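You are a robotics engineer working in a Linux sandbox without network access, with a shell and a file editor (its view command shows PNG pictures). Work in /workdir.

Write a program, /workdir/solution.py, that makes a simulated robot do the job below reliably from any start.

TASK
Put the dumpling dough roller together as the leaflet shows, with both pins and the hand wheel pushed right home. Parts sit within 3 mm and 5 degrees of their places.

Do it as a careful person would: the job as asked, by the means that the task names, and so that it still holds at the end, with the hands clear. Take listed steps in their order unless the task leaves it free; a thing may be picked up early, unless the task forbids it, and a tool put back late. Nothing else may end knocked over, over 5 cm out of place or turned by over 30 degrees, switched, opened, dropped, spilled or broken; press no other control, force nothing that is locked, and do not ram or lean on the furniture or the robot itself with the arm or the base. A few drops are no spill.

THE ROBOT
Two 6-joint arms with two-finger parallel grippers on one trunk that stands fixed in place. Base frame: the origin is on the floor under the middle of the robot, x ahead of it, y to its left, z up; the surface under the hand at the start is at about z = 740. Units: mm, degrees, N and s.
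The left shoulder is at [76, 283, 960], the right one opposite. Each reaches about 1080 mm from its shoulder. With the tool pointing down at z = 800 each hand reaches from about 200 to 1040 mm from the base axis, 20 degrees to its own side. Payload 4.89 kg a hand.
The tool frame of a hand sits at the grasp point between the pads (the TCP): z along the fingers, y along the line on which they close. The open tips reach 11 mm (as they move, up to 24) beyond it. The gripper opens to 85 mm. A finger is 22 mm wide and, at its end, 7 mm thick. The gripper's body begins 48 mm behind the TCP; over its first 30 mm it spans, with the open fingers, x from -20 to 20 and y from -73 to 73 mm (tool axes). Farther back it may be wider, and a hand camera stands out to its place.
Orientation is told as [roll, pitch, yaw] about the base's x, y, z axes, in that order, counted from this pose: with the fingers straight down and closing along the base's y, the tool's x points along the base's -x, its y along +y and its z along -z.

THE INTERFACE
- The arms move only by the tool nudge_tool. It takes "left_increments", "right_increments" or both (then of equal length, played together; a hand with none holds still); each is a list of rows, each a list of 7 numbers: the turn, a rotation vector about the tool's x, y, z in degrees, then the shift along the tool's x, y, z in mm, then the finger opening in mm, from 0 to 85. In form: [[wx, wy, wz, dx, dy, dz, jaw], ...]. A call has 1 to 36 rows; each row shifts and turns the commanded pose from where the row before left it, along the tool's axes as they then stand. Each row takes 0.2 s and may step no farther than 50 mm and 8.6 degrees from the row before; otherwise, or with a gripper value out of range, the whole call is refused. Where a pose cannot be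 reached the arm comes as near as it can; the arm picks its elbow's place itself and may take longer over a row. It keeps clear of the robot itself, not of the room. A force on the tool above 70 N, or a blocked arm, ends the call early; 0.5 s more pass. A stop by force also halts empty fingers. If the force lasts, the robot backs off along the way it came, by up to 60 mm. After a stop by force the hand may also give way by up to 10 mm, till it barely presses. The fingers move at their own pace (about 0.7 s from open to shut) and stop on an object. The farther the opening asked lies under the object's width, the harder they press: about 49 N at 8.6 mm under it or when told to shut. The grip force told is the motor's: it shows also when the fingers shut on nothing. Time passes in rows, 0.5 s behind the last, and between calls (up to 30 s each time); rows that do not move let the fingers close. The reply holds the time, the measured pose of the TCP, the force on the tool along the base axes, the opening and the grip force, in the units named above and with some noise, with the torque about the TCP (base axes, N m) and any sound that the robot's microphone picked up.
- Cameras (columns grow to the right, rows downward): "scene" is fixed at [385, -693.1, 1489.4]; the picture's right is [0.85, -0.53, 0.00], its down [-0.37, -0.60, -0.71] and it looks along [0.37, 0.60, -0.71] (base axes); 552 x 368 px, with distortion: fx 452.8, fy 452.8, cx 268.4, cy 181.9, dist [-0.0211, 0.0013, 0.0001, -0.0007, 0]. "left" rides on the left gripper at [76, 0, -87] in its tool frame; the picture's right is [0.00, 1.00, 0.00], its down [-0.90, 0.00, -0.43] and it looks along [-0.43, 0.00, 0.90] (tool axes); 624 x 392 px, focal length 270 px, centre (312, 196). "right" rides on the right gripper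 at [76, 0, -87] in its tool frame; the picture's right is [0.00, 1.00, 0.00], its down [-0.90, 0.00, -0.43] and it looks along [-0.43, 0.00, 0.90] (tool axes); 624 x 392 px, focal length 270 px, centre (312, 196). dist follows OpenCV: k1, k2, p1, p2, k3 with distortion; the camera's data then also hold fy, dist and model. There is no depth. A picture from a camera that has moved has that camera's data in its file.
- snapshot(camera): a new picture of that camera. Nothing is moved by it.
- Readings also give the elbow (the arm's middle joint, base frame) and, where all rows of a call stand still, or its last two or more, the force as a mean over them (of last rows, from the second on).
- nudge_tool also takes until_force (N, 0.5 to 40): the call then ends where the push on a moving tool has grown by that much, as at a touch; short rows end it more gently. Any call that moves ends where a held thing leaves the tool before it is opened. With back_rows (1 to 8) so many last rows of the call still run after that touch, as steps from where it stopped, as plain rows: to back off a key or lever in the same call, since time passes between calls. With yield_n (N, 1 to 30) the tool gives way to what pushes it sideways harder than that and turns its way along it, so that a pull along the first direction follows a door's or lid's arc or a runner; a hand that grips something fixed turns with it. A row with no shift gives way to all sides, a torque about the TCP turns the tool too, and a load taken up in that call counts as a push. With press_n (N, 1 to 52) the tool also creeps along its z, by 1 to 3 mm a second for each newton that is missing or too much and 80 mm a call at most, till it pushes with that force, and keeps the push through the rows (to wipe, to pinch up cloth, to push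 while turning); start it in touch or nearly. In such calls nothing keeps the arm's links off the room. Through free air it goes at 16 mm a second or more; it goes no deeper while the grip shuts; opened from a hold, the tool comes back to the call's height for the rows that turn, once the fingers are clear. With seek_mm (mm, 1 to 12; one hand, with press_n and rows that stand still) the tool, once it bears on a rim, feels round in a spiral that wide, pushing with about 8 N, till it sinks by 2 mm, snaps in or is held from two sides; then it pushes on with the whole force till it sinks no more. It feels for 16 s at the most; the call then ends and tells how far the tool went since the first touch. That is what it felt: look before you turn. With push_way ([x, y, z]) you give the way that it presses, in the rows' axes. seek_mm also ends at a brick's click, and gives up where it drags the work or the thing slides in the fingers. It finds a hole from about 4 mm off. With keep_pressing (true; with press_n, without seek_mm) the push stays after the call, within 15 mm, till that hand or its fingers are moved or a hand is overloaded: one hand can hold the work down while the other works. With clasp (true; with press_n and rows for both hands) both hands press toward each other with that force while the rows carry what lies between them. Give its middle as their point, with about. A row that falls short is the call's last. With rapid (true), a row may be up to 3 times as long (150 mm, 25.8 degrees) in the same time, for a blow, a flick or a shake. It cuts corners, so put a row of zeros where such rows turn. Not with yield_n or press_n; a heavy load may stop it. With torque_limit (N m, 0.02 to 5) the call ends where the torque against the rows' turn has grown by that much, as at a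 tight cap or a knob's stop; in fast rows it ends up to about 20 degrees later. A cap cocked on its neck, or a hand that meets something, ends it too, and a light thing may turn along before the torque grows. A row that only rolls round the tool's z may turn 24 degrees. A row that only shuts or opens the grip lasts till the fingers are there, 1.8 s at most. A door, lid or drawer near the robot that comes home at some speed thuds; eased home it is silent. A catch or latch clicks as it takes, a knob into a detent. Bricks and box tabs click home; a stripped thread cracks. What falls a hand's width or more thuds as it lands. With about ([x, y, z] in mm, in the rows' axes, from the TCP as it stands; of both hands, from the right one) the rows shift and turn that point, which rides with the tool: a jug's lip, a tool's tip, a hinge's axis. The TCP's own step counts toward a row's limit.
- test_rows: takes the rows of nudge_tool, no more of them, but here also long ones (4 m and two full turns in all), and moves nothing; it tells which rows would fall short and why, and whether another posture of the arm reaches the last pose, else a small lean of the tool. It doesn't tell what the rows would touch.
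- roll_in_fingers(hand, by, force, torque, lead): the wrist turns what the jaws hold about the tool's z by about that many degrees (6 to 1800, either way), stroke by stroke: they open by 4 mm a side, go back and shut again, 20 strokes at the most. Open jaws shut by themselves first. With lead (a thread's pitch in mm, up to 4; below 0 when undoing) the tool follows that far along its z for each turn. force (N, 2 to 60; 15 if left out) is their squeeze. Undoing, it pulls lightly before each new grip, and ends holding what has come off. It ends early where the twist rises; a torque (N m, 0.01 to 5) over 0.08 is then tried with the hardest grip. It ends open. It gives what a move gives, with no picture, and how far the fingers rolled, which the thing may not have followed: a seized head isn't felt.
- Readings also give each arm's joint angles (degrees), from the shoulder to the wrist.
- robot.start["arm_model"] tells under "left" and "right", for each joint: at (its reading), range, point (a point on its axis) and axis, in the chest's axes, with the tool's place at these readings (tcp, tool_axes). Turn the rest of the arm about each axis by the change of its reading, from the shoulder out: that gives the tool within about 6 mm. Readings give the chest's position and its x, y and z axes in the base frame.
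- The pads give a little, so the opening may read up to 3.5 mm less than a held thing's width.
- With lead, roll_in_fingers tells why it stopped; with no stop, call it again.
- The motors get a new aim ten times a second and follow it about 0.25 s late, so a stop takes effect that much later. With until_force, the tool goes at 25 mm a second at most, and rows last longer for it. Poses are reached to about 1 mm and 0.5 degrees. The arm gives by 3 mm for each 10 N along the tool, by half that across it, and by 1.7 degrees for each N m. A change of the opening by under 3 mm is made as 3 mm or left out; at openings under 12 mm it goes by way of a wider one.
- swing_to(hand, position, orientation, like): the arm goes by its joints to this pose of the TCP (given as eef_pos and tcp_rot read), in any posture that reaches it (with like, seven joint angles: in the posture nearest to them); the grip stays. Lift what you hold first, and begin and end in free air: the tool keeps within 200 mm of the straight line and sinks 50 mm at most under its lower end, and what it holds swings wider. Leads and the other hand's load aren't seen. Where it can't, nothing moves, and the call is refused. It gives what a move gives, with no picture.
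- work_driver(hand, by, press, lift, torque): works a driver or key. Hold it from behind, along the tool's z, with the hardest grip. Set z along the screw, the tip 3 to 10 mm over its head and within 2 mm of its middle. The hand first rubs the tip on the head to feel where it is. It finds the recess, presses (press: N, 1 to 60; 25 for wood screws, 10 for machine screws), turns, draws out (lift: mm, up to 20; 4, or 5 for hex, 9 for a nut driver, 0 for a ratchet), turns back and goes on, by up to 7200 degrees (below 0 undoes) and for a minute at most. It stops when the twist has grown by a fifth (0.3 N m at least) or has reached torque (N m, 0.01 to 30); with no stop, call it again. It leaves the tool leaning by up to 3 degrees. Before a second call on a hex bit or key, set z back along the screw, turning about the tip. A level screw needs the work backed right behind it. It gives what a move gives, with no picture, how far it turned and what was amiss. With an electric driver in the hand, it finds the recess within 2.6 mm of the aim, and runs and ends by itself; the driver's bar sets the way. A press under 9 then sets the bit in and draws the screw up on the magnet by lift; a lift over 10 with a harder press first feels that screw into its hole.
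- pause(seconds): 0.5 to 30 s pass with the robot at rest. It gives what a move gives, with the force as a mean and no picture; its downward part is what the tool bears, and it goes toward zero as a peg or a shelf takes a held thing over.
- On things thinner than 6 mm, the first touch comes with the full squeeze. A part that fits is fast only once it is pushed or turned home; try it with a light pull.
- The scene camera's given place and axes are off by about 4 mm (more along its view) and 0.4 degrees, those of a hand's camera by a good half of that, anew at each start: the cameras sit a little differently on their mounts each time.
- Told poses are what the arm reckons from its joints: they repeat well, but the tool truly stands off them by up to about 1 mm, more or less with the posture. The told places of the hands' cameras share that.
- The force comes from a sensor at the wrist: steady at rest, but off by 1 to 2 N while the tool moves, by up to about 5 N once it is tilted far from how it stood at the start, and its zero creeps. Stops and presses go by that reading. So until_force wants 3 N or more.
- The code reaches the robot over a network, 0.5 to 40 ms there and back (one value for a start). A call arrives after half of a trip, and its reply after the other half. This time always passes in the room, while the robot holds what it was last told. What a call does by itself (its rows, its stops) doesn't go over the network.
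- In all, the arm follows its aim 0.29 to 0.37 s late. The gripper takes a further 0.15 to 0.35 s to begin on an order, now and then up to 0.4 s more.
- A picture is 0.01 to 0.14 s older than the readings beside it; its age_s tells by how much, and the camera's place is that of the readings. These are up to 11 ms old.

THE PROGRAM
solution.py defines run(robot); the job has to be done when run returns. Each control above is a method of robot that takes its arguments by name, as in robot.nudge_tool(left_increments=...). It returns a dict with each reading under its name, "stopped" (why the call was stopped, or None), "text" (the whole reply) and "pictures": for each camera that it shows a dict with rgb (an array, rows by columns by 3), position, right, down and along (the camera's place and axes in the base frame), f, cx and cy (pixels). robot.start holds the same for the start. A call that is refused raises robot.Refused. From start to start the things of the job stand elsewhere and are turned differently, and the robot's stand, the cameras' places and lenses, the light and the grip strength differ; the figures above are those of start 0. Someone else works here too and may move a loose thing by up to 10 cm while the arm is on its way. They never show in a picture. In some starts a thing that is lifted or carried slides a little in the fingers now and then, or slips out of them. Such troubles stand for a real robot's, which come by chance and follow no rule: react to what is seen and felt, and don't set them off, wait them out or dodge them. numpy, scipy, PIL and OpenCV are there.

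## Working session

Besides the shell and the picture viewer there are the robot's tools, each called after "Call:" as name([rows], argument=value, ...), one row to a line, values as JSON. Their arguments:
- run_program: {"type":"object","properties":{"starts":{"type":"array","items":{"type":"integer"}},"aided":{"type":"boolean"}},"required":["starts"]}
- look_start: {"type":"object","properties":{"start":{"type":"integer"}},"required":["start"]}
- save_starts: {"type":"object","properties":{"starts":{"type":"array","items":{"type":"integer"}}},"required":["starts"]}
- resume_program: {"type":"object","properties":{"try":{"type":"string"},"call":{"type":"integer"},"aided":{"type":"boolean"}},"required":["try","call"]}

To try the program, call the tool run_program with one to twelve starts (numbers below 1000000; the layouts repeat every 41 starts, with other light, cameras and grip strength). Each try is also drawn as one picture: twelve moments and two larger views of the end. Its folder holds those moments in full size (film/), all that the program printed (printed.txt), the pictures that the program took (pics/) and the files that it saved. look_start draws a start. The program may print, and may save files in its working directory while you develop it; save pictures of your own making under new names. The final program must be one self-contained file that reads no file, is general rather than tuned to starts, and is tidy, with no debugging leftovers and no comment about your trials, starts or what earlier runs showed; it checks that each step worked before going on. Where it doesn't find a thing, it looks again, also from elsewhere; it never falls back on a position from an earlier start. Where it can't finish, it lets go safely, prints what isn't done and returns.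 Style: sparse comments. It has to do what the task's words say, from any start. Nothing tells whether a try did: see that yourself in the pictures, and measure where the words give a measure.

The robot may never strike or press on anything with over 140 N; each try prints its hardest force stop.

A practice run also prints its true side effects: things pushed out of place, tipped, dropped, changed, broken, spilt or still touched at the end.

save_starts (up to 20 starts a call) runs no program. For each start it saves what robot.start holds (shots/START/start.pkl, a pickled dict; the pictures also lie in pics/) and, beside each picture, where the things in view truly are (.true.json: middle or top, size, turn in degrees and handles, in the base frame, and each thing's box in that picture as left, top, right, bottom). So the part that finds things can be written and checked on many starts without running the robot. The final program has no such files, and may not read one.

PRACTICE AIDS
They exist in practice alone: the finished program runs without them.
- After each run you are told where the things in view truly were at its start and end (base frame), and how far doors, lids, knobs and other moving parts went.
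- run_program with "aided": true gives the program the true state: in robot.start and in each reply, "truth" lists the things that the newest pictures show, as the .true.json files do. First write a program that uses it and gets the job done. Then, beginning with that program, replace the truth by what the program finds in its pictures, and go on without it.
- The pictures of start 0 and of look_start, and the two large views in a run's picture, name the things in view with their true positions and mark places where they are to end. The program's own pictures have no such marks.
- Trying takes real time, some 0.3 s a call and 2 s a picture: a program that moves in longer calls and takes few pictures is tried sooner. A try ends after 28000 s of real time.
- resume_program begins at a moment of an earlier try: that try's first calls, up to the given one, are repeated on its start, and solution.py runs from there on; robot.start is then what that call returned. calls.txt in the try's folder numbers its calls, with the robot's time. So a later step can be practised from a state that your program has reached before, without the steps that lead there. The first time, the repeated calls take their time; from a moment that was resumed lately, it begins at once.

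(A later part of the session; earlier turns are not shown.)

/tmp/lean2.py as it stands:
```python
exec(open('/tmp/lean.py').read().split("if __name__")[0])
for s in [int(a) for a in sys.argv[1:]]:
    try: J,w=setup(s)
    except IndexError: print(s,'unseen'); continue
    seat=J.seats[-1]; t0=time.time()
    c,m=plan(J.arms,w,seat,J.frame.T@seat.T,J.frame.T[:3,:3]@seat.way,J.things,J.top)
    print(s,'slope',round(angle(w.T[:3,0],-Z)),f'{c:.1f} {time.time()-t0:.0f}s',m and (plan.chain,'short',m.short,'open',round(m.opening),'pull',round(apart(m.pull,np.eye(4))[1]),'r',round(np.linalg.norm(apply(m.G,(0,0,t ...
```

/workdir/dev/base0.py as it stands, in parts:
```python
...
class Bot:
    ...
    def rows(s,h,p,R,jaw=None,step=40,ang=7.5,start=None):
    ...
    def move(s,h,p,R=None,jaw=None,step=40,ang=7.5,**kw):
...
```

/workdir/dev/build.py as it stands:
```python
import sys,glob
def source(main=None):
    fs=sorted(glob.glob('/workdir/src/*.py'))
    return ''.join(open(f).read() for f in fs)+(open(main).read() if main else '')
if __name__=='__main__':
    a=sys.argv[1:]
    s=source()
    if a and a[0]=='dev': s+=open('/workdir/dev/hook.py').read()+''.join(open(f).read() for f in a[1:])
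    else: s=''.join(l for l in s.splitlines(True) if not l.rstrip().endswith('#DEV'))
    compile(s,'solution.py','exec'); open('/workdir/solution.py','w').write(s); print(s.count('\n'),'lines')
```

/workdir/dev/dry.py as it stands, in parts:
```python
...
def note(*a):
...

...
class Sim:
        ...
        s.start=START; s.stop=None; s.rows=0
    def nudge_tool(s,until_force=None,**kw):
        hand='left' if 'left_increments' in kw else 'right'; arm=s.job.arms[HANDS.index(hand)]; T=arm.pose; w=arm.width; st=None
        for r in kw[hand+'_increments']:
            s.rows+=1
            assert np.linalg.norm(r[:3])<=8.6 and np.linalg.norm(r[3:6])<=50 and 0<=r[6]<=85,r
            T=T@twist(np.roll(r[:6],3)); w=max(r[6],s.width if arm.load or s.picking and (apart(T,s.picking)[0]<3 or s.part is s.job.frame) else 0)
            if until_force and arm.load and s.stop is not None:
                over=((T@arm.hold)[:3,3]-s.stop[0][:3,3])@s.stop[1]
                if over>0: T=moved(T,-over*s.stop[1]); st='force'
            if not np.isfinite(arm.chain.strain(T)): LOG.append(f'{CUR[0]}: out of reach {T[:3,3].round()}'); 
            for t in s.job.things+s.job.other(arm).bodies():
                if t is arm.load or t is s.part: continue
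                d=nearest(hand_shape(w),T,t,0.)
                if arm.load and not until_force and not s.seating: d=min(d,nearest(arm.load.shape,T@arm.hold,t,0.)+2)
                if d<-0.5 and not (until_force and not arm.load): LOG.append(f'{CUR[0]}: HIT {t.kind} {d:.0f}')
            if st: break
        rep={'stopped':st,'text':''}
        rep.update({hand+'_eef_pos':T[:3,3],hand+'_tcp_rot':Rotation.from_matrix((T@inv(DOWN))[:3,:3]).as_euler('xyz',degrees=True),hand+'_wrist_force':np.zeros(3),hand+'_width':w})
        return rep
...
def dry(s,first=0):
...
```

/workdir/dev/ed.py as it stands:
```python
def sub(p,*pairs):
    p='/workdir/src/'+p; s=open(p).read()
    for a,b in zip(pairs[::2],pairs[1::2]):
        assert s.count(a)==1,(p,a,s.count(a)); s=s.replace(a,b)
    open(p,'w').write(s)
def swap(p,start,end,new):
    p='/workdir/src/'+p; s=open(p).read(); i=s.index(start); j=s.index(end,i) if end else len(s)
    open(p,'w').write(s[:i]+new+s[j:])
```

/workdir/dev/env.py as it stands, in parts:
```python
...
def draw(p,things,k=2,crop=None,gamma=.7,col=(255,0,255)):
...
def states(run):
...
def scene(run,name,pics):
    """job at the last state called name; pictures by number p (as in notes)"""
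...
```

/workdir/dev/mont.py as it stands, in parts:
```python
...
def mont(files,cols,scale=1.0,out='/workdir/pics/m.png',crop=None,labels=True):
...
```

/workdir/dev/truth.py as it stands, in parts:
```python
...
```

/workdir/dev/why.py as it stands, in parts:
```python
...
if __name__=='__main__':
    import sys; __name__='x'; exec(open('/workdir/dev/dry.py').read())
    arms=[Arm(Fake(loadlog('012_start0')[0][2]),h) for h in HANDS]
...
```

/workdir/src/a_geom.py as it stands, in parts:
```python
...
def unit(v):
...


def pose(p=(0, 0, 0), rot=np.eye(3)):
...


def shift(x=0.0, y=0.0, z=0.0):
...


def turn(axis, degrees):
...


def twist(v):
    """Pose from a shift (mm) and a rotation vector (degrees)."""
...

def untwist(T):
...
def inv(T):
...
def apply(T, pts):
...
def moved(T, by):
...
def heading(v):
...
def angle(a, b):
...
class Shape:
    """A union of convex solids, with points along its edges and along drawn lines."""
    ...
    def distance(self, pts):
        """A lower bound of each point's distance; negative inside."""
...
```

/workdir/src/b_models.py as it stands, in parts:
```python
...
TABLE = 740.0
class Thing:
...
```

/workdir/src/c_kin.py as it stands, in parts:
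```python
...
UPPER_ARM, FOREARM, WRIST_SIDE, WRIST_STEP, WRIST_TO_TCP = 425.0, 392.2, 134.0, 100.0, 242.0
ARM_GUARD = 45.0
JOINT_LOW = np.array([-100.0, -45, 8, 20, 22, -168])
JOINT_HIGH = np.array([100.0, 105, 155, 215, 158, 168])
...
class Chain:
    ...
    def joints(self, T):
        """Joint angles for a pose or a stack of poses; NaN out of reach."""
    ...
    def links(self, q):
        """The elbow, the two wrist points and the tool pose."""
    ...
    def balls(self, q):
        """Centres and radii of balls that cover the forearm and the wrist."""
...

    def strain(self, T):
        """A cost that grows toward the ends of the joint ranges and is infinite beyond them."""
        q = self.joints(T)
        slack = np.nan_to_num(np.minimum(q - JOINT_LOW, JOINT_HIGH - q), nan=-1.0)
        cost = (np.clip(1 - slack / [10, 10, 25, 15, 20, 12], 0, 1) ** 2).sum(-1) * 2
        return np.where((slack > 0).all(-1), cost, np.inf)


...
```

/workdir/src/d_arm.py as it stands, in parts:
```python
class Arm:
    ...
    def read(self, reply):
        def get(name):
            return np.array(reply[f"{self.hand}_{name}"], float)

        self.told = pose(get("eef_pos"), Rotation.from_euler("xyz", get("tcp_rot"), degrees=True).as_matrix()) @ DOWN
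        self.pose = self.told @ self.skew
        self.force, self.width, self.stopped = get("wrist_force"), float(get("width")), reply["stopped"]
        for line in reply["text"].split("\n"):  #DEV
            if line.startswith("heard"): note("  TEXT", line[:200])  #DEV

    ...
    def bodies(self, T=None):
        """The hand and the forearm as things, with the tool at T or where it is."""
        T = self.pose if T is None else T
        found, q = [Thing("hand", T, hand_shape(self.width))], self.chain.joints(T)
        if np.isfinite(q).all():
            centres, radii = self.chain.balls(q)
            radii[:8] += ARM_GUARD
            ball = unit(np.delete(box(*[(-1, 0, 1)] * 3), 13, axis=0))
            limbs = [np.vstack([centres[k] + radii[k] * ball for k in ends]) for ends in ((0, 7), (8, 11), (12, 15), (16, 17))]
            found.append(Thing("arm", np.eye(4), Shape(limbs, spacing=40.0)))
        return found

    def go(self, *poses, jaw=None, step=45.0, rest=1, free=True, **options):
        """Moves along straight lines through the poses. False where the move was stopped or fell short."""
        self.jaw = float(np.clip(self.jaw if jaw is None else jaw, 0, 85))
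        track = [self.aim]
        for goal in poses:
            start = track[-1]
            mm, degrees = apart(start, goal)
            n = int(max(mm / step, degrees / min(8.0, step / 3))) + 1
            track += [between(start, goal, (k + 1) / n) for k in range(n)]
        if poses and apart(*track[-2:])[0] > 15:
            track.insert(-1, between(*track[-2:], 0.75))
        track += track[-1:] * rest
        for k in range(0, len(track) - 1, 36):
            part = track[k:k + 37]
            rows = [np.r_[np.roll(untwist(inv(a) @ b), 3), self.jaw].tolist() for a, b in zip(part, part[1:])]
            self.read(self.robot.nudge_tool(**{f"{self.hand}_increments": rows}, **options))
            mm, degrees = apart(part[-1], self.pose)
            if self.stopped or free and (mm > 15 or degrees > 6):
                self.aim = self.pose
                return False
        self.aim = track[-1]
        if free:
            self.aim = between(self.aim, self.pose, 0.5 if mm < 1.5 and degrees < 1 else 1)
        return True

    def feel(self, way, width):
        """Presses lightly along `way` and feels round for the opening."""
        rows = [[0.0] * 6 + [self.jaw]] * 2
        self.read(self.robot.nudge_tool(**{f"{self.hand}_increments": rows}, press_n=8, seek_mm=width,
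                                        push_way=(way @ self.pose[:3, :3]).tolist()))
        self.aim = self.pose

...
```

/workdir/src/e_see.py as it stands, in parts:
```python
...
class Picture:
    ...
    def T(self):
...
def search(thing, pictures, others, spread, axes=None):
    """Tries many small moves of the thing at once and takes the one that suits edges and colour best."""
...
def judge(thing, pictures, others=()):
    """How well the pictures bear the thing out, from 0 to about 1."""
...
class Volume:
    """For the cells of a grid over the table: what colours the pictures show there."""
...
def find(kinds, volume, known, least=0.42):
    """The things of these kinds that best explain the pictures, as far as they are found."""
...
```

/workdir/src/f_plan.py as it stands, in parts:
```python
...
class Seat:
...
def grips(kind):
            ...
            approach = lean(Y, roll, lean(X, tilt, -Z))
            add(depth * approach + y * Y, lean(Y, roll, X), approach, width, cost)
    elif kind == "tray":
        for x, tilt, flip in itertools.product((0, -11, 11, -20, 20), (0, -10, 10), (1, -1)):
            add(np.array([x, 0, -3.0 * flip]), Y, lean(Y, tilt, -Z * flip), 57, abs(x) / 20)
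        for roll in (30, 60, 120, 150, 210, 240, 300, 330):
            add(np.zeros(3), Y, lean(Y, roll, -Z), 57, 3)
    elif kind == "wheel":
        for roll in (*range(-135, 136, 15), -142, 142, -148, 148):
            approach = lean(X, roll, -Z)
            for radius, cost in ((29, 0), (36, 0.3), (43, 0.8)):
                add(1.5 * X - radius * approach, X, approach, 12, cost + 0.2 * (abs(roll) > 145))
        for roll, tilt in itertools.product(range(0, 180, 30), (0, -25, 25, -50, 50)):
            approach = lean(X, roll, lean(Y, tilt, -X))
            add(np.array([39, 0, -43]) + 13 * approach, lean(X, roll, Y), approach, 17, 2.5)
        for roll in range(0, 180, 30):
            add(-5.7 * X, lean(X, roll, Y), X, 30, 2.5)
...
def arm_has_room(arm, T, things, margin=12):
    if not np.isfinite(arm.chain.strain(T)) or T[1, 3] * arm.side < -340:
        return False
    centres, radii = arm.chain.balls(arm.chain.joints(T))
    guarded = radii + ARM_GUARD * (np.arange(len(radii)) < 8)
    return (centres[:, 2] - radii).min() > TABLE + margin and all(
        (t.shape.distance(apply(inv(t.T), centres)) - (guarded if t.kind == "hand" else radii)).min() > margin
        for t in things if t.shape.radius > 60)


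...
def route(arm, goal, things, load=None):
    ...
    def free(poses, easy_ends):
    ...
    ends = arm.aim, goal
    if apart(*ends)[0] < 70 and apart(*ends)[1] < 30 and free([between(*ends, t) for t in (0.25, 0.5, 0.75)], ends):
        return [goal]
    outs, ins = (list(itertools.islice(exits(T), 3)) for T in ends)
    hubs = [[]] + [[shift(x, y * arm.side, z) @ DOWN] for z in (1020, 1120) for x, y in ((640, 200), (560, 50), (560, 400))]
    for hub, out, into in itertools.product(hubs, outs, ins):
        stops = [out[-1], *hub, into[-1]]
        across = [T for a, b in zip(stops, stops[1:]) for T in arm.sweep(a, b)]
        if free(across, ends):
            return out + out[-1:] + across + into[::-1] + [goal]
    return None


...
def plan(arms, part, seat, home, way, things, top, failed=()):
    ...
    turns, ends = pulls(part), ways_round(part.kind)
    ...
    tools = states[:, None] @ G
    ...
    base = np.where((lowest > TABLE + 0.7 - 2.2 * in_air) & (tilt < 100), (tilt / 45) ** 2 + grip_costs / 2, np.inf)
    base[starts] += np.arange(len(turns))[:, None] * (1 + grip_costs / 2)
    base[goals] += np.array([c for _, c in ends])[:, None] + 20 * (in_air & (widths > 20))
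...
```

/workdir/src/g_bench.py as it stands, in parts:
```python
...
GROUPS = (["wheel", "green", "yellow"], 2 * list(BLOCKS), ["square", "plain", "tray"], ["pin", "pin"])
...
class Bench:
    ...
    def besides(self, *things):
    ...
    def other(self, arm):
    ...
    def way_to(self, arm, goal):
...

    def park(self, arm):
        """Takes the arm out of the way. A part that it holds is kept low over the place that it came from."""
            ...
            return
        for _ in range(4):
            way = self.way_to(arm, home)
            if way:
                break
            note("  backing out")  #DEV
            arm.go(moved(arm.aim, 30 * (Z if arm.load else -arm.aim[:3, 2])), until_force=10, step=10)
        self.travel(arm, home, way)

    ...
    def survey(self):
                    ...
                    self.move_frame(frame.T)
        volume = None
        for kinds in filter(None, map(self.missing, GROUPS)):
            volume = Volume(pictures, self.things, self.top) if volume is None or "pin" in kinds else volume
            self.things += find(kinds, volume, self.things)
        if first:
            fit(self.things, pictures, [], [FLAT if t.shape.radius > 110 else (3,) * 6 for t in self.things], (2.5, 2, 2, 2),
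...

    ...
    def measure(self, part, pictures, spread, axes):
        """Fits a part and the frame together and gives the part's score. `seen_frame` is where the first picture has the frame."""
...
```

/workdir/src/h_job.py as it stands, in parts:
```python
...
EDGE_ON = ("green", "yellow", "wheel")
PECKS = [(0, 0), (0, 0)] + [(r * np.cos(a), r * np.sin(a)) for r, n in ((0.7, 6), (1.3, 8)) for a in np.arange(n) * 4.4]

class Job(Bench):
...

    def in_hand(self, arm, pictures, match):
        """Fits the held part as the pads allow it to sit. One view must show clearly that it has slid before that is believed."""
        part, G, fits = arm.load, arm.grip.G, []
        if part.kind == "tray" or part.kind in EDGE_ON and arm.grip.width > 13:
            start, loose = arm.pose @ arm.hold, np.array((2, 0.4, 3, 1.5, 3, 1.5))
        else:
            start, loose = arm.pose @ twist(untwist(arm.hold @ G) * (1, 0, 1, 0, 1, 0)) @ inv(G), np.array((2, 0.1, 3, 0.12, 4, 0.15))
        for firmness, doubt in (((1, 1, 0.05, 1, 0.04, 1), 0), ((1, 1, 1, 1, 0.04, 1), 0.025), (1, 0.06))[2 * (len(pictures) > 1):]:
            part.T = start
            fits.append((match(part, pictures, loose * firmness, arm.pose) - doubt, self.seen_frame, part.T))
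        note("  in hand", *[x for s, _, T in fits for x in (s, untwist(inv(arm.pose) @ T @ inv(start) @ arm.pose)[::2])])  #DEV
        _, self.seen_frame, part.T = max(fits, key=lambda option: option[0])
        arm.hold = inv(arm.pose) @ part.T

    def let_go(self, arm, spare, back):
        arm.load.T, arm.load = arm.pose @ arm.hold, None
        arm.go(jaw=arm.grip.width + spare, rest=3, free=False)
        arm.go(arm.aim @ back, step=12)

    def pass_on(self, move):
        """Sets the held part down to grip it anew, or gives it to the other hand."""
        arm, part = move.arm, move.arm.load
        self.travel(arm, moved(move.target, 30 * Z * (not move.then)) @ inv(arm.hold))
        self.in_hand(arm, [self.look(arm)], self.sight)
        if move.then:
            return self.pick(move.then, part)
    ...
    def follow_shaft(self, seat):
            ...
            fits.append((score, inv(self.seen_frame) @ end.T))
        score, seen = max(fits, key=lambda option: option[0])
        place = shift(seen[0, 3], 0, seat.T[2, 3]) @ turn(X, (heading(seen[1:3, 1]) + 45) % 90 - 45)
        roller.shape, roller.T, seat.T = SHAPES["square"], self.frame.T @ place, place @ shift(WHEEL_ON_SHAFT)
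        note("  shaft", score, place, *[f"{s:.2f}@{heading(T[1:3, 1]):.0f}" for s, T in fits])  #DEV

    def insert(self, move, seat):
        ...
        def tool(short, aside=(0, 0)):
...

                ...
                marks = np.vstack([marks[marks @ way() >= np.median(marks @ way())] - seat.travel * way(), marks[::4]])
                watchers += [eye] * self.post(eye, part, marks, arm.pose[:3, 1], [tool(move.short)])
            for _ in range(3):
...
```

```bash
cd /workdir && cat > /tmp/e.py <<'E'
exec(open('/workdir/dev/ed.py').read())
sub('c_kin.py','ARM_GUARD = 45.0\n','SHOULDER_SIDE, UPPER_ARM_GUARD = 138.0, 105.0\n',
'''    def strain(self, T):''','''    def upper_arm(self, q):
        """Points along the upper arm, which the robot keeps well clear of the other arm."""
        a, b, c, _ = self.links(q)
        return np.linspace(self.base, a, 8) + SHOULDER_SIDE * unit(c - b)

    def strain(self, T):''')
sub('d_arm.py','''            radii[:8] += ARM_GUARD
''','','''            found.append(Thing("arm", np.eye(4), Shape(limbs, spacing=40.0)))
''','''            limbs.append(np.vstack([end + UPPER_ARM_GUARD * ball for end in self.chain.upper_arm(q)[[0, -1]]]))
            found.append(Thing("arm", np.eye(4), Shape(limbs, spacing=40.0)))
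''','"""The hand and the forearm as things','"""The hand and the arm as things',
'''float(get("width")), reply["stopped"]
''','''float(get("width")), reply["stopped"]
        self.stopped = self.stopped or "out of reach" in reply["text"]
''','''            rows = [np.r_[np.roll(untwist(inv(a) @ b), 3), self.jaw].tolist() for a, b in zip(part, part[1:])]
            self.read(self.robot.nudge_tool(**{f"{self.hand}_increments": rows}, **options))
''','''            self.read(self.robot.nudge_tool(**self.rows(part), **options))
''','''    def go(self, *poses''','''    def rows(self, track):
        return {f"{self.hand}_increments": [np.r_[np.roll(untwist(inv(a) @ b), 3), self.jaw].tolist() for a, b in zip(track, track[1:])]}

    def can_follow(self, poses):
        try:
            return "fall short" not in self.robot.test_rows(**self.rows([self.aim] + poses[::-(len(poses) // 36 + 1)][::-1]))["text"]
        except self.robot.Refused:
            return False

    def go(self, *poses''','''        rows = [[0.0] * 6 + [self.jaw]] * 2
        self.read(self.robot.nudge_tool(**{f"{self.hand}_increments": rows}, press_n=8, seek_mm=width,
                                        push_way=(way @ self.pose[:3, :3]).tolist()))
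''','''        self.read(self.robot.nudge_tool(**self.rows([self.aim] * 3), press_n=8, seek_mm=width, push_way=(way @ self.pose[:3, :3]).tolist()))
''')
sub('f_plan.py','''    centres, radii = arm.chain.balls(arm.chain.joints(T))
    guarded = radii + ARM_GUARD * (np.arange(len(radii)) < 8)
    return (centres[:, 2] - radii).min() > TABLE + margin and all(
        (t.shape.distance(apply(inv(t.T), centres)) - (guarded if t.kind == "hand" else radii)).min() > margin
        for t in things if t.shape.radius > 60)
''','''    q = arm.chain.joints(T)
    centres, radii = arm.chain.balls(q)
    return ((centres[:, 2] - radii).min() > TABLE + margin
            and all((t.shape.distance(apply(inv(t.T), centres)) - radii).min() > margin for t in things if t.shape.radius > 60)
            and all(t.shape.distance(arm.chain.upper_arm(q)).min() > UPPER_ARM_GUARD for t in things if t.kind == "arm"))
''','''        if free(across, ends):
            return out + out[-1:] + across + into[::-1] + [goal]
''','''        way = out + out[-1:] + across + into[::-1] + [goal]
        if free(across, ends) and arm.can_follow(way):
            return way
''','''        for roll in (*range(-135, 136, 15), -142''','''        for roll in (*range(-130, 131, 10), -136, 136, -142''')
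sub('h_job.py','[tool(move.short)])','[tool(move.short), tool(move.short) @ move.back])')
sub('g_bench.py','''        volume = None
        for kinds in filter(None, map(self.missing, GROUPS)):
            volume = Volume(pictures, self.things, self.top) if volume is None or "pin" in kinds else volume
            self.things += find(kinds, volume, self.things)
''','''        for groups in (GROUPS[:-1], GROUPS):
            wanted = list(filter(None, map(self.missing, groups)))
            volume = wanted and Volume(pictures, self.things, self.top)
            for kinds in wanted:
                self.things += find(kinds, volume, self.things)
''')
s=open('/workdir/dev/dry.py').read()
s=s.replace("    def nudge_tool(s,until","    def test_rows(s,**kw): return {'text':''}\n    def nudge_tool(s,until"); open('/workdir/dev/dry.py','w').write(s)
E
python3 /tmp/e.py
python3 - <<'E'
import re,glob,collections
D=collections.defaultdict(list)
for f in glob.glob('/workdir/runs/02[123]_*/notes.txt'):
    k=None
    for l in open(f):
        m=re.match(r'c\d+ p\d+ t\d+ +([a-z\-]+ [a-z]+|pin) .*short',l)
        if m: k=m.group(1).split(' on')[0]
        m=re.search(r'in hand (-?[\d.]+)',l)
        if m: D[k].append(float(m.group(1)))
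import numpy as np
for k,v in D.items(): print(k,len(v),np.percentile(v,[0,5,15,50,90]).round(2))
E
(python3 dev/resurvey.py 023_start4 023_start7 > /tmp/d1.txt 2>&1 & python3 dev/resurvey.py 023_start23 022_start14 > /tmp/d2.txt 2>&1; wait; cat /tmp/d1.txt /tmp/d2.txt | cut -c1-250)
```

```text
flour tray 14 [0.58 0.59 0.6  0.63 0.7 ]
low block 28 [0.54 0.67 0.68 0.71 0.75]
square-ended roller 17 [0.43 0.45 0.48 0.57 0.6 ]
tall block 31 [0.5  0.6  0.69 0.73 0.78]
plain roller 14 [0.51 0.54 0.55 0.58 0.6 ]
drilled block 24 [0.69 0.71 0.78 0.82 0.85]
pin 24 [0.47 0.53 0.56 0.73 0.91]
green plate 31 [0.72 0.73 0.74 0.79 0.83]
yellow plate 47 [0.77 0.79 0.81 0.84 0.9 ]
hand wheel 47 [0.36 0.4  0.43 0.75 0.78]
023_start4 29s leaflet 0.83 [1088.   12.  -90.] []
023_start7 26s leaflet 0.75 [921. -50. -90.] []
023_start23 27s leaflet 0.77 [932. 100. -89.] []
022_start14 27s leaflet 0.81 [1086.    2.  -90.] ['low d193 tilt 2/12 s0.75']
```

```bash
cd /workdir && cat > /tmp/t.py <<'E'
exec(open('/workdir/dev/env.py').read())
S=states('023_start23'); print([(i,s['call']) for i,s in enumerate(S) if 'wheel' in s['name'] and 'hand' in s['name']])
i=[i for i,s in enumerate(S) if s['call']==345][0]
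job,P=scene('023_start23',i,[100]); arm=job.arms[1]; p=P[0]; arm.pose=p.tool; part=arm.load; part.T=arm.pose@arm.hold
print([t for t in p.truth if 'wheel' in t['name']],part.middle)
a=draw(p,[part,job.frame],2)
start=part.T; others=job.besides(part); t0=time.time()
offs=list(itertools.product(range(-12,13,4), range(-4,17,4), range(-12,13,6)))
sc=[judge(Thing('wheel',arm.pose@twist(np.array((x,0,z,0,r,0)))@inv(arm.pose)@start),P,others) for x,z,r in offs]; print(time.time()-t0)
for k in np.argsort(sc)[::-1][:8]:
    x,z,r=offs[k]; part.T=arm.pose@twist(np.array((x,0,z,0,r,0)))@inv(arm.pose)@start
    s=job.measure(part,P,np.array((2,.1,3,.12,4,.15)),arm.pose); print(offs[k],round(sc[k],2),round(s,2),untwist(inv(arm.pose)@part.T@inv(start)@arm.pose))
mont([a,draw(p,[part,job.frame],2)],1)
E
python3 /tmp/t.py; cat dev/mont.py
```

```text
[(28, 333), (29, 345), (30, 408), (31, 414), (32, 428)]
[{'name': 'red hand wheel', 'centre': [660.0, -88.0, 798.0], 'size': [62.0, 119.0, 119.0], 'yaw': -93.0, 'tilt': 173, 'foot_top_z': [732.0, 865.0]}] [665.47 -94.09 811.65]
0.4804091453552246
(-8, 16, -12) 0.53 0.49 [-3.08  0.01 14.73 -0.01 -3.28  0.03]
(-4, 12, -12) 0.51 0.51 [-2.56  0.01 15.67 -0.02 -5.01  0.01]
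(-12, 16, 6) 0.5 0.52 [-11.97   0.01  17.2   -0.02   3.23   0.01]
(-4, 16, -12) 0.5 0.51 [ -3.15   0.01  18.05  -0.01 -11.36   0.04]
(4, 12, -6) 0.49 0.5 [  1.58   0.02  13.95  -0.03 -12.78   0.03]
(-8, 16, -6) 0.48 0.5 [-5.31  0.01 16.77 -0.01  0.69  0.02]
(0, 16, -12) 0.48 0.5 [ -0.92   0.01  15.51  -0.01 -13.02   0.03]
(-8, 12, 0) 0.48 0.49 [-5.51  0.01 13.5  -0.02  1.55  0.01]
import sys,cv2,numpy as np
def mont(files,cols,scale=1.0,out='/workdir/pics/m.png',crop=None,labels=True):
    ims=[]
    for f in files:
        im=cv2.imread(f) if isinstance(f,str) else f
        if crop: im=im[crop[1]:crop[3],crop[0]:crop[2]]
        im=cv2.resize(im,None,fx=scale,fy=scale,interpolation=cv2.INTER_CUBIC if scale>1 else cv2.INTER_AREA)
        if labels and isinstance(f,str): cv2.putText(im,f[-28:],(3,12),0,0.4,(0,255,255),1)
        ims.append(im)
    h=max(i.shape[0] for i in ims); w=max(i.shape[1] for i in ims)
    rows=(len(ims)+cols-1)//cols
    M=np.zeros((rows*h,cols*w,3),np.uint8)
    for k,i in enumerate(ims): M[k//cols*h:k//cols*h+i.shape[0],k%cols*w:k%cols*w+i.shape[1]]=i
    cv2.imwrite(out,M)
if __name__=='__main__':
    a=sys.argv[1:]
    crop=None
    if a[2].startswith('crop='): crop=[int(x) for x in a.pop(2)[5:].split(',')]
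    mont(a[2:],int(a[0]),float(a[1]),crop=crop)
```

View /workdir/pics/m.png

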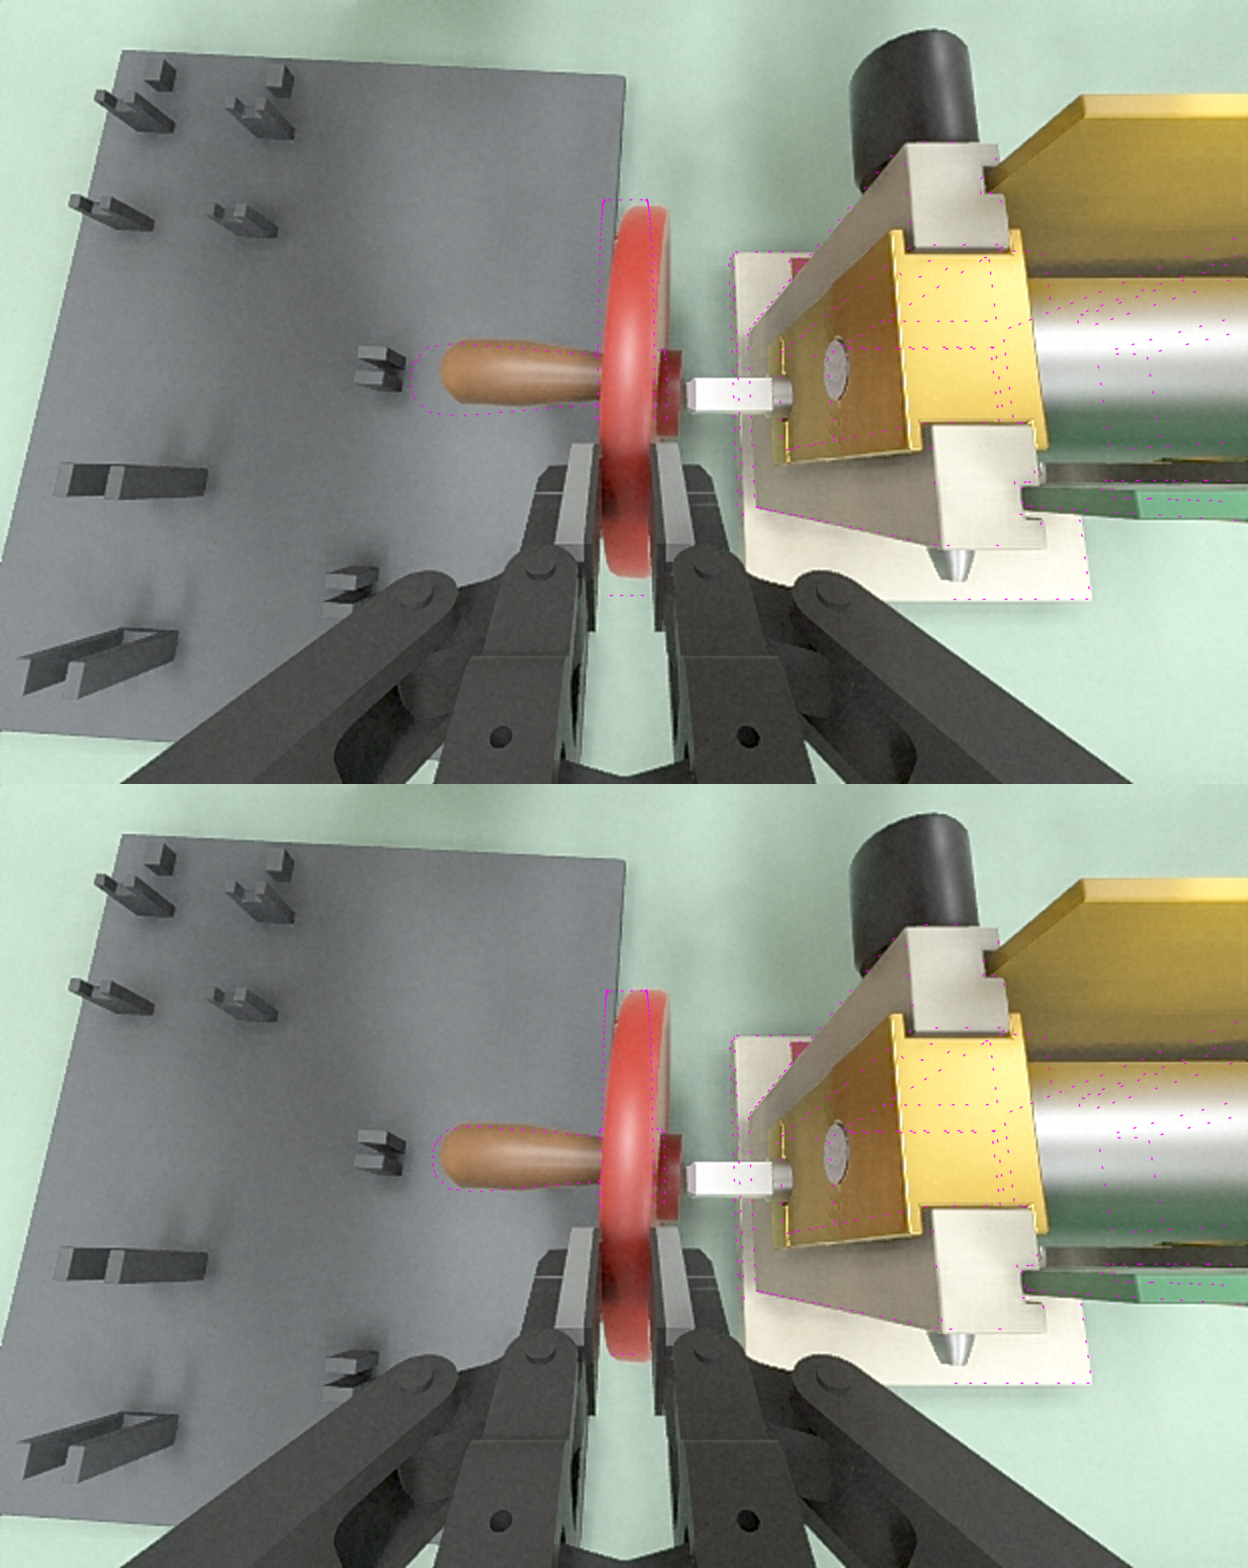

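```bash
cd /workdir && cat > /tmp/t.py <<'E'
exec(open('/workdir/dev/env.py').read())
for i,pics in ((29,[100]),(30,[119,120]),(31,[121,122])):
    job,P=scene('023_start23',i,pics); arm=job.arms[1]; p=[p for p in P if p.arm is arm][0]; P.sort(key=lambda q:q is not p); arm.pose=p.tool; part=arm.load; part.T=arm.pose@arm.hold
    tr=np.array([t for t in p.truth if 'wheel' in t['name']][0]['centre']); print(pics,part.middle-tr)
    start=part.T; others=job.besides(part); t0=time.time()
    offs=list(itertools.product(range(-12,13,4), range(-4,17,4), range(-12,13,6)))
    sc=[judge(Thing('wheel',arm.pose@twist(np.array((x,0,z,0,r,0)))@inv(arm.pose)@start),P,others) for x,z,r in offs]
    for k in np.argsort(sc)[::-1][:4]:
        x,z,r=offs[k]; part.T=arm.pose@twist(np.array((x,0,z,0,r,0)))@inv(arm.pose)@start
        for _ in range(2):
          s=job.measure(part,P,np.array((3,.4,3,2.5,4,2)),arm.pose); print(offs[k],round(sc[k],2),round(s,2),untwist(inv(arm.pose)@part.T@inv(start)@arm.pose),part.middle-tr)
E
python3 /tmp/t.py
```

```text
[100] [ 5.47 -6.09 13.65]
(-8, 16, -12) 0.53 0.57 [-2.18  1.03 13.69 -3.03 -3.4  -1.35] [ 2.51 -1.49 -1.97]
(-8, 16, -12) 0.53 0.72 [-3.26  1.07 10.34 -4.31  0.33 -0.7 ] [1.29 0.01 2.4 ]
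(-4, 12, -12) 0.51 0.65 [-1.97  0.8  10.99 -3.51 -1.44 -1.45] [ 1.89 -1.18  1.47]
(-4, 12, -12) 0.51 0.72 [-2.99  0.82  9.79 -4.81  0.17 -0.95] [1.52 0.36 2.76]
(-12, 16, 6) 0.5 0.7 [-4.78  1.2  10.81 -4.69  1.11 -0.97] [1.51 0.59 1.56]
(-12, 16, 6) 0.5 0.64 [-4.29  0.83  9.93 -3.95  1.24  0.59] [ 1.24 -0.65  3.07]
(-4, 16, -12) 0.5 0.7 [-3.52  0.85 11.21 -3.49  0.15 -0.2 ] [ 1.18 -1.18  1.68]
(-4, 16, -12) 0.5 0.71 [-3.6   0.88  9.98 -4.86  0.69 -0.71] [1.34 0.47 2.65]
[119, 120] [ 1.38 -5.58 11.94]
(-4, 16, 6) 0.47 0.73 [-5.04  0.98 10.22 -4.72  0.66 -0.89] [ 0.3   1.11 -0.38]
(-4, 16, 6) 0.47 0.77 [-5.36  0.49 10.15 -4.57  1.   -0.63] [ 0.19  0.44 -0.2 ]
(8, 12, -12) 0.45 0.71 [ 7.43  0.36  9.21 -4.14 -8.16 -0.27] [-0.75 -0.22  2.08]
(8, 12, -12) 0.45 0.7 [ 7.44  0.06  9.26 -4.19 -7.68 -0.33] [-1.32 -0.46  2.21]
(4, 12, -6) 0.45 0.78 [ 1.37  0.54  9.9  -4.8  -4.33 -0.46] [0.02 0.8  0.25]
(4, 12, -6) 0.45 0.78 [ 1.08  0.17  9.59 -4.32 -4.2  -0.3 ] [ 0.3  -0.16  0.57]
(0, 16, 0) 0.44 0.75 [-0.96  0.76 10.44 -5.1  -2.41 -0.71] [-0.21  1.37 -0.44]
(0, 16, 0) 0.44 0.77 [-5.05  0.26 10.23 -5.16  0.75 -0.72] [ 0.11  0.93 -0.41]
[121, 122] [-11.59  -5.14  16.15]
(0, 12, -12) 0.5 0.81 [ -2.27   0.45  10.03  -4.61 -12.23   0.15] [ 0.61  0.96 -1.37]
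(0, 12, -12) 0.5 0.81 [-5.38  0.07 10.42 -4.82 -9.05  0.01] [-0.18  0.8  -1.47]
(-4, 8, 0) 0.45 0.76 [-10.09   0.14   9.91  -4.99  -4.86   0.02] [-0.28  1.06 -0.48]
(-4, 8, 0) 0.45 0.76 [-10.59  -0.23  10.76  -5.05  -4.9    0.01] [-0.02  0.75 -1.48]
(-4, 12, -12) 0.44 0.78 [-8.65  0.49 10.21 -4.81 -6.62 -0.14] [ 0.28  1.17 -1.18]
(-4, 12, -12) 0.44 0.77 [-10.31   0.05  10.68  -4.95  -5.26  -0.04] [ 0.17  0.9  -1.49]
(-4, 16, -12) 0.44 0.77 [-8.77  0.79 10.33 -4.47 -6.48 -0.27] [ 0.26  1.03 -1.2 ]
(-4, 16, -12) 0.44 0.77 [-9.78  0.31 10.29 -4.82 -5.66 -0.06] [ 0.24  1.   -1.12]
```

```bash
cd /workdir && python3 - <<'E'
import re,glob
for f in sorted(glob.glob('/workdir/runs/02[0123]_*/notes.txt')):
    k=None;out=[]
    for l in open(f):
        m=re.match(r'c\d+ p\d+ t\d+ +([a-z\-]+ [a-z]+|pin) .*short',l)
        if m: k=m.group(1); n=0; hand=re.search(r'(left|right) short',l).group(1)[0]; po=''
        if 'posted' in l: po=re.search(r'\[(.*?)\]',l).group(1)
        m=re.search(r'   in (-?[\d.]+) \d+ \[.*?\] \[(.*)\]',l)
        if m and 'plate' in k:
            n+=1; v=[float(x) for x in m.group(2).split()]
            if float(m.group(1))<90: out.append(f'{k[0]}{hand} n{n} ({v[0]},{v[1]}) eye[{po}]')
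    print(f.split('/')[-2],out)
E
```

```text
020_start10 []
021_start0 []
021_start10 ['gr n5 (-0.5,0.5) eye[129.9 225.0 150.0]', 'yr n4 (-0.1,0.4) eye[-251.0 -144.9 77.6]']
022_start1 ['gr n3 (-0.1,-0.1) eye[75.0 279.9 77.6]', 'yl n2 (-0.0,-0.4) eye[75.0 -279.9 77.6]', 'yl n7 (-0.0,-0.9) eye[75.0 -279.9 77.6]']
022_start11 ['gr n1 (-0.4,-0.3) eye[75.0 279.9 77.6]', 'yr n1 (0.8,0.1) eye[-251.0 -144.9 77.6]']
022_start14 ['gr n1 (0.1,0.3) eye[-279.9 75.0 77.6]', 'yr n8 (-0.6,0.5) eye[-289.8 0.0 77.6]']
022_start15 ['gr n1 (0.6,-0.5) eye[-75.0 279.9 77.6]', 'yr n1 (0.9,-0.1) eye[-75.0 279.9 77.6]']
022_start17 ['gr n3 (-1.0,0.3) eye[-251.0 -144.9 77.6]', 'yr n2 (-0.2,-0.5) eye[75.0 279.9 77.6]']
022_start2 []
022_start3 []
022_start5 []
022_start6 ['gr n1 (-0.1,0.2) eye[-75.0 279.9 77.6]', 'yr n1 (-0.2,-0.1) eye[-75.0 279.9 77.6]']
022_start9 ['gl n8 (0.9,-0.5) eye[-163.9 -163.9 62.1]', 'yl n12 (-0.1,-0.2) eye[-251.0 -144.9 77.6]']
023_start23 ['gr n9 (0.9,-0.3) eye[-289.8 0.0 77.6]', 'yl n2 (0.2,-0.6) eye[-289.8 0.0 77.6]']
023_start4 ['gr n1 (-0.2,-0.4) eye[-289.8 0.0 77.6]', 'yr n9 (0.9,-0.1) eye[-289.8 0.0 77.6]']
023_start7 ['gr n2 (0.8,0.8) eye[129.9 225.0 150.0]', 'yr n1 (-0.8,-0.1) eye[-289.8 0.0 77.6]']
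```

```bash
cd /workdir && cat > /tmp/e.py <<'E'
exec(open('/workdir/dev/ed.py').read())
swap('h_job.py','    def in_hand','    def let_go','''    def in_hand(self, arm, pictures, match):
        """Fits the held part as the pads allow it to sit. One view must show clearly that it has slid before that is believed."""
        part, slid, fits = arm.load, untwist(arm.hold @ arm.grip.G), []

        def suppose(T, spread, doubt, rounds=1):
            part.T = T
            scores = [match(part, pictures, spread, arm.pose) for _ in range(rounds)]
            fits.append((scores[-1] - doubt, self.seen_frame, part.T))

        if part.kind == "tray" or part.kind in EDGE_ON and (arm.grip.width > 13 or np.abs(slid[3::2]).max() > 1.5):
            start, loose = arm.hold, np.array((2, 0.4, 3, 1.5, 3, 1.5))
        else:
            start, loose = twist(slid * (1, 0, 1, 0, 1, 0)) @ inv(arm.grip.G), np.array((2, 0.1, 3, 0.12, 4, 0.15))
        for firmness, doubt in (((1, 1, 0.05, 1, 0.04, 1), 0), ((1, 1, 1, 1, 0.04, 1), 0.025), (1, 0.06))[2 * (len(pictures) > 1):]:
            suppose(arm.pose @ start, loose * firmness, doubt * (len(pictures) == 1))
        if max(f[0] for f in fits) < min(0.62, 0.75 * part.score):
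            slips = itertools.product(range(-12, 13, 4), [0], range(-4, 17, 4), [0], range(-18, 19, 6), [0])
            tries = [Thing(part.kind, arm.pose @ twist(slip) @ start) for slip in slips]
            for slipped in sorted(tries, key=lambda t: -judge(t, pictures, self.besides(part)))[:3]:
                suppose(slipped.T, np.maximum(loose, np.array((3, 0.4, 3, 2.5, 4, 2)) * (part.kind in EDGE_ON)), 0.1, 2)
        note("  in hand", *[x for s, _, T in fits for x in (s, untwist(inv(arm.pose) @ T @ inv(start))[[0, 2, 3, 4]])])  #DEV
        _, self.seen_frame, part.T = max(fits, key=lambda option: option[0])
        arm.hold = inv(arm.pose) @ part.T

''')
sub('h_job.py','((0.7, 6), (1.3, 8)) for a in np.arange(n) * 4.4]','((0.8, 6), (1.4, 8), (2.0, 8)) for a in np.arange(n) * 3.77]',
'''        score, seen = max(fits, key=lambda option: option[0])
        place = shift(seen[0, 3], 0, seat.T[2, 3]) @ turn(X, (heading(seen[1:3, 1]) + 45) % 90 - 45)
''','''        weights = np.exp([score / 0.03 for score, _ in fits])
        roll = np.angle(weights @ [complex(*T[1:3, 1]) ** 4 for _, T in fits], deg=True) / 4
        place = shift(np.average([T[0, 3] for _, T in fits], weights=weights), 0, seat.T[2, 3]) @ turn(X, roll)
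''','note("  shaft", score, place','note("  shaft", place')
sub('f_plan.py','(1 + grip_costs / 2)','(1 + 1.5 * grip_costs)')
sub('g_bench.py','''    def park(self, arm):''','''    def park(self, arm, alone=False):''','''        for _ in range(4):
            way = self.way_to(arm, home)
            if way:
                break
            note("  backing out")  #DEV
            arm.go(moved(arm.aim, 30 * (Z if arm.load else -arm.aim[:3, 2])), until_force=10, step=10)
''','''        for attempt in range(6):
            way = self.way_to(arm, home)
            if way:
                break
            note("  backing out", arm.hand)  #DEV
            if attempt == 1 and not alone:
                self.park(self.other(arm), True)
            else:
                arm.go(moved(arm.aim, 30 * (Z if arm.load or attempt > 3 else -arm.aim[:3, 2])), until_force=10, step=10)
''')
E
python3 /tmp/e.py; python3 /tmp/lean2.py 0 1 3 5 17 23 28 9 30 2 21 4 7; (timeout 500 python3 dev/dry.py -f11 23 11 14 > /tmp/d1.txt 2>&1 & timeout 500 python3 dev/dry.py 4 7  > /tmp/d2.txt 2>&1; wait; cat /tmp/d1.txt /tmp/d2.txt)
```

```text
0 slope 25 13.9 1s ('r58 r38', 'short', 11, 'open', 85, 'pull', 17, 'r', 43, 'roll', 142)
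1 slope 25 19.6 2s ('r58 r71 l71 l52', 'short', None, 'open', 85, 'pull', 17, 'r', 29, 'roll', 142)
3 slope 25 23.6 1s ('r65 r71 l24 l79 r11 r0', 'short', None, 'open', 56, 'pull', 8, 'r', 29, 'roll', 142)
5 slope 25 23.1 1s ('r63 r70 l24 l79 r11 r0', 'short', None, 'open', 57, 'pull', 8, 'r', 29, 'roll', 148)
17 slope 25 9.8 1s ('r55 r58', 'short', 4, 'open', 85, 'pull', 17, 'r', 29, 'roll', 148)
23 slope 25 14.0 0s ('r55 r32', 'short', 11, 'open', 85, 'pull', 17, 'r', 43, 'roll', 148)
28 slope 24 12.2 1s ('r24 r79 r11 r0', 'short', None, 'open', 46, 'pull', 0, 'r', 0, 'roll', 90)
9 slope 179 6.9 0s ('r49 r48', 'short', 0, 'open', 33, 'pull', 0, 'r', 35, 'roll', 132)
30 slope 180 6.5 0s ('r50 r40', 'short', 0, 'open', 33, 'pull', 0, 'r', 44, 'roll', 90)
2 slope 80 5.4 0s ('r11 r10', 'short', 13, 'open', 63, 'pull', 8, 'r', 43, 'roll', 10)
21 slope 89 22.3 1s ('r1 r11 l79 l24 l71 l52', 'short', None, 'open', 28, 'pull', 0, 'r', 29, 'roll', 0)
4 slope 90 1.3 0s ('r0 r0', 'short', 8, 'open', 28, 'pull', 0, 'r', 36, 'roll', 0)
7 slope 90 1.3 0s ('r0 r0', 'short', 8, 'open', 28, 'pull', 0, 'r', 36, 'roll', 0)
23 [663.  43. -89.] 32s hand wheel 19.8 r55 r70 l70 l6; hand wheel 6.4 l70 l6
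11 [855. -97. -19.] 49s hand wheel 23.5 r0 r11 l79 l24 r73 r18; hand wheel 18.4 l79 l24 r73 r18; hand wheel 7.5 r73 r18; hand wheel: the hand wheel cannot be pushed home
14 [799. -16. -93.] 29s 
4 [799. -35. -88.] 72s 
7 [ 704. -105.  -75.] 85s hand wheel 10.3 r0 r11 l15 l60; hand wheel 5.3 l15 l60
```

```bash
cd /workdir && wc -l src/*.py && python3 dev/build.py dev && wc -l solution.py
```

```text
   183 src/a_geom.py
   117 src/b_models.py
    96 src/c_kin.py
    92 src/d_arm.py
   436 src/e_see.py
   432 src/f_plan.py
   216 src/g_bench.py
   378 src/h_job.py
  1950 total
1981 lines
1981 solution.py
```

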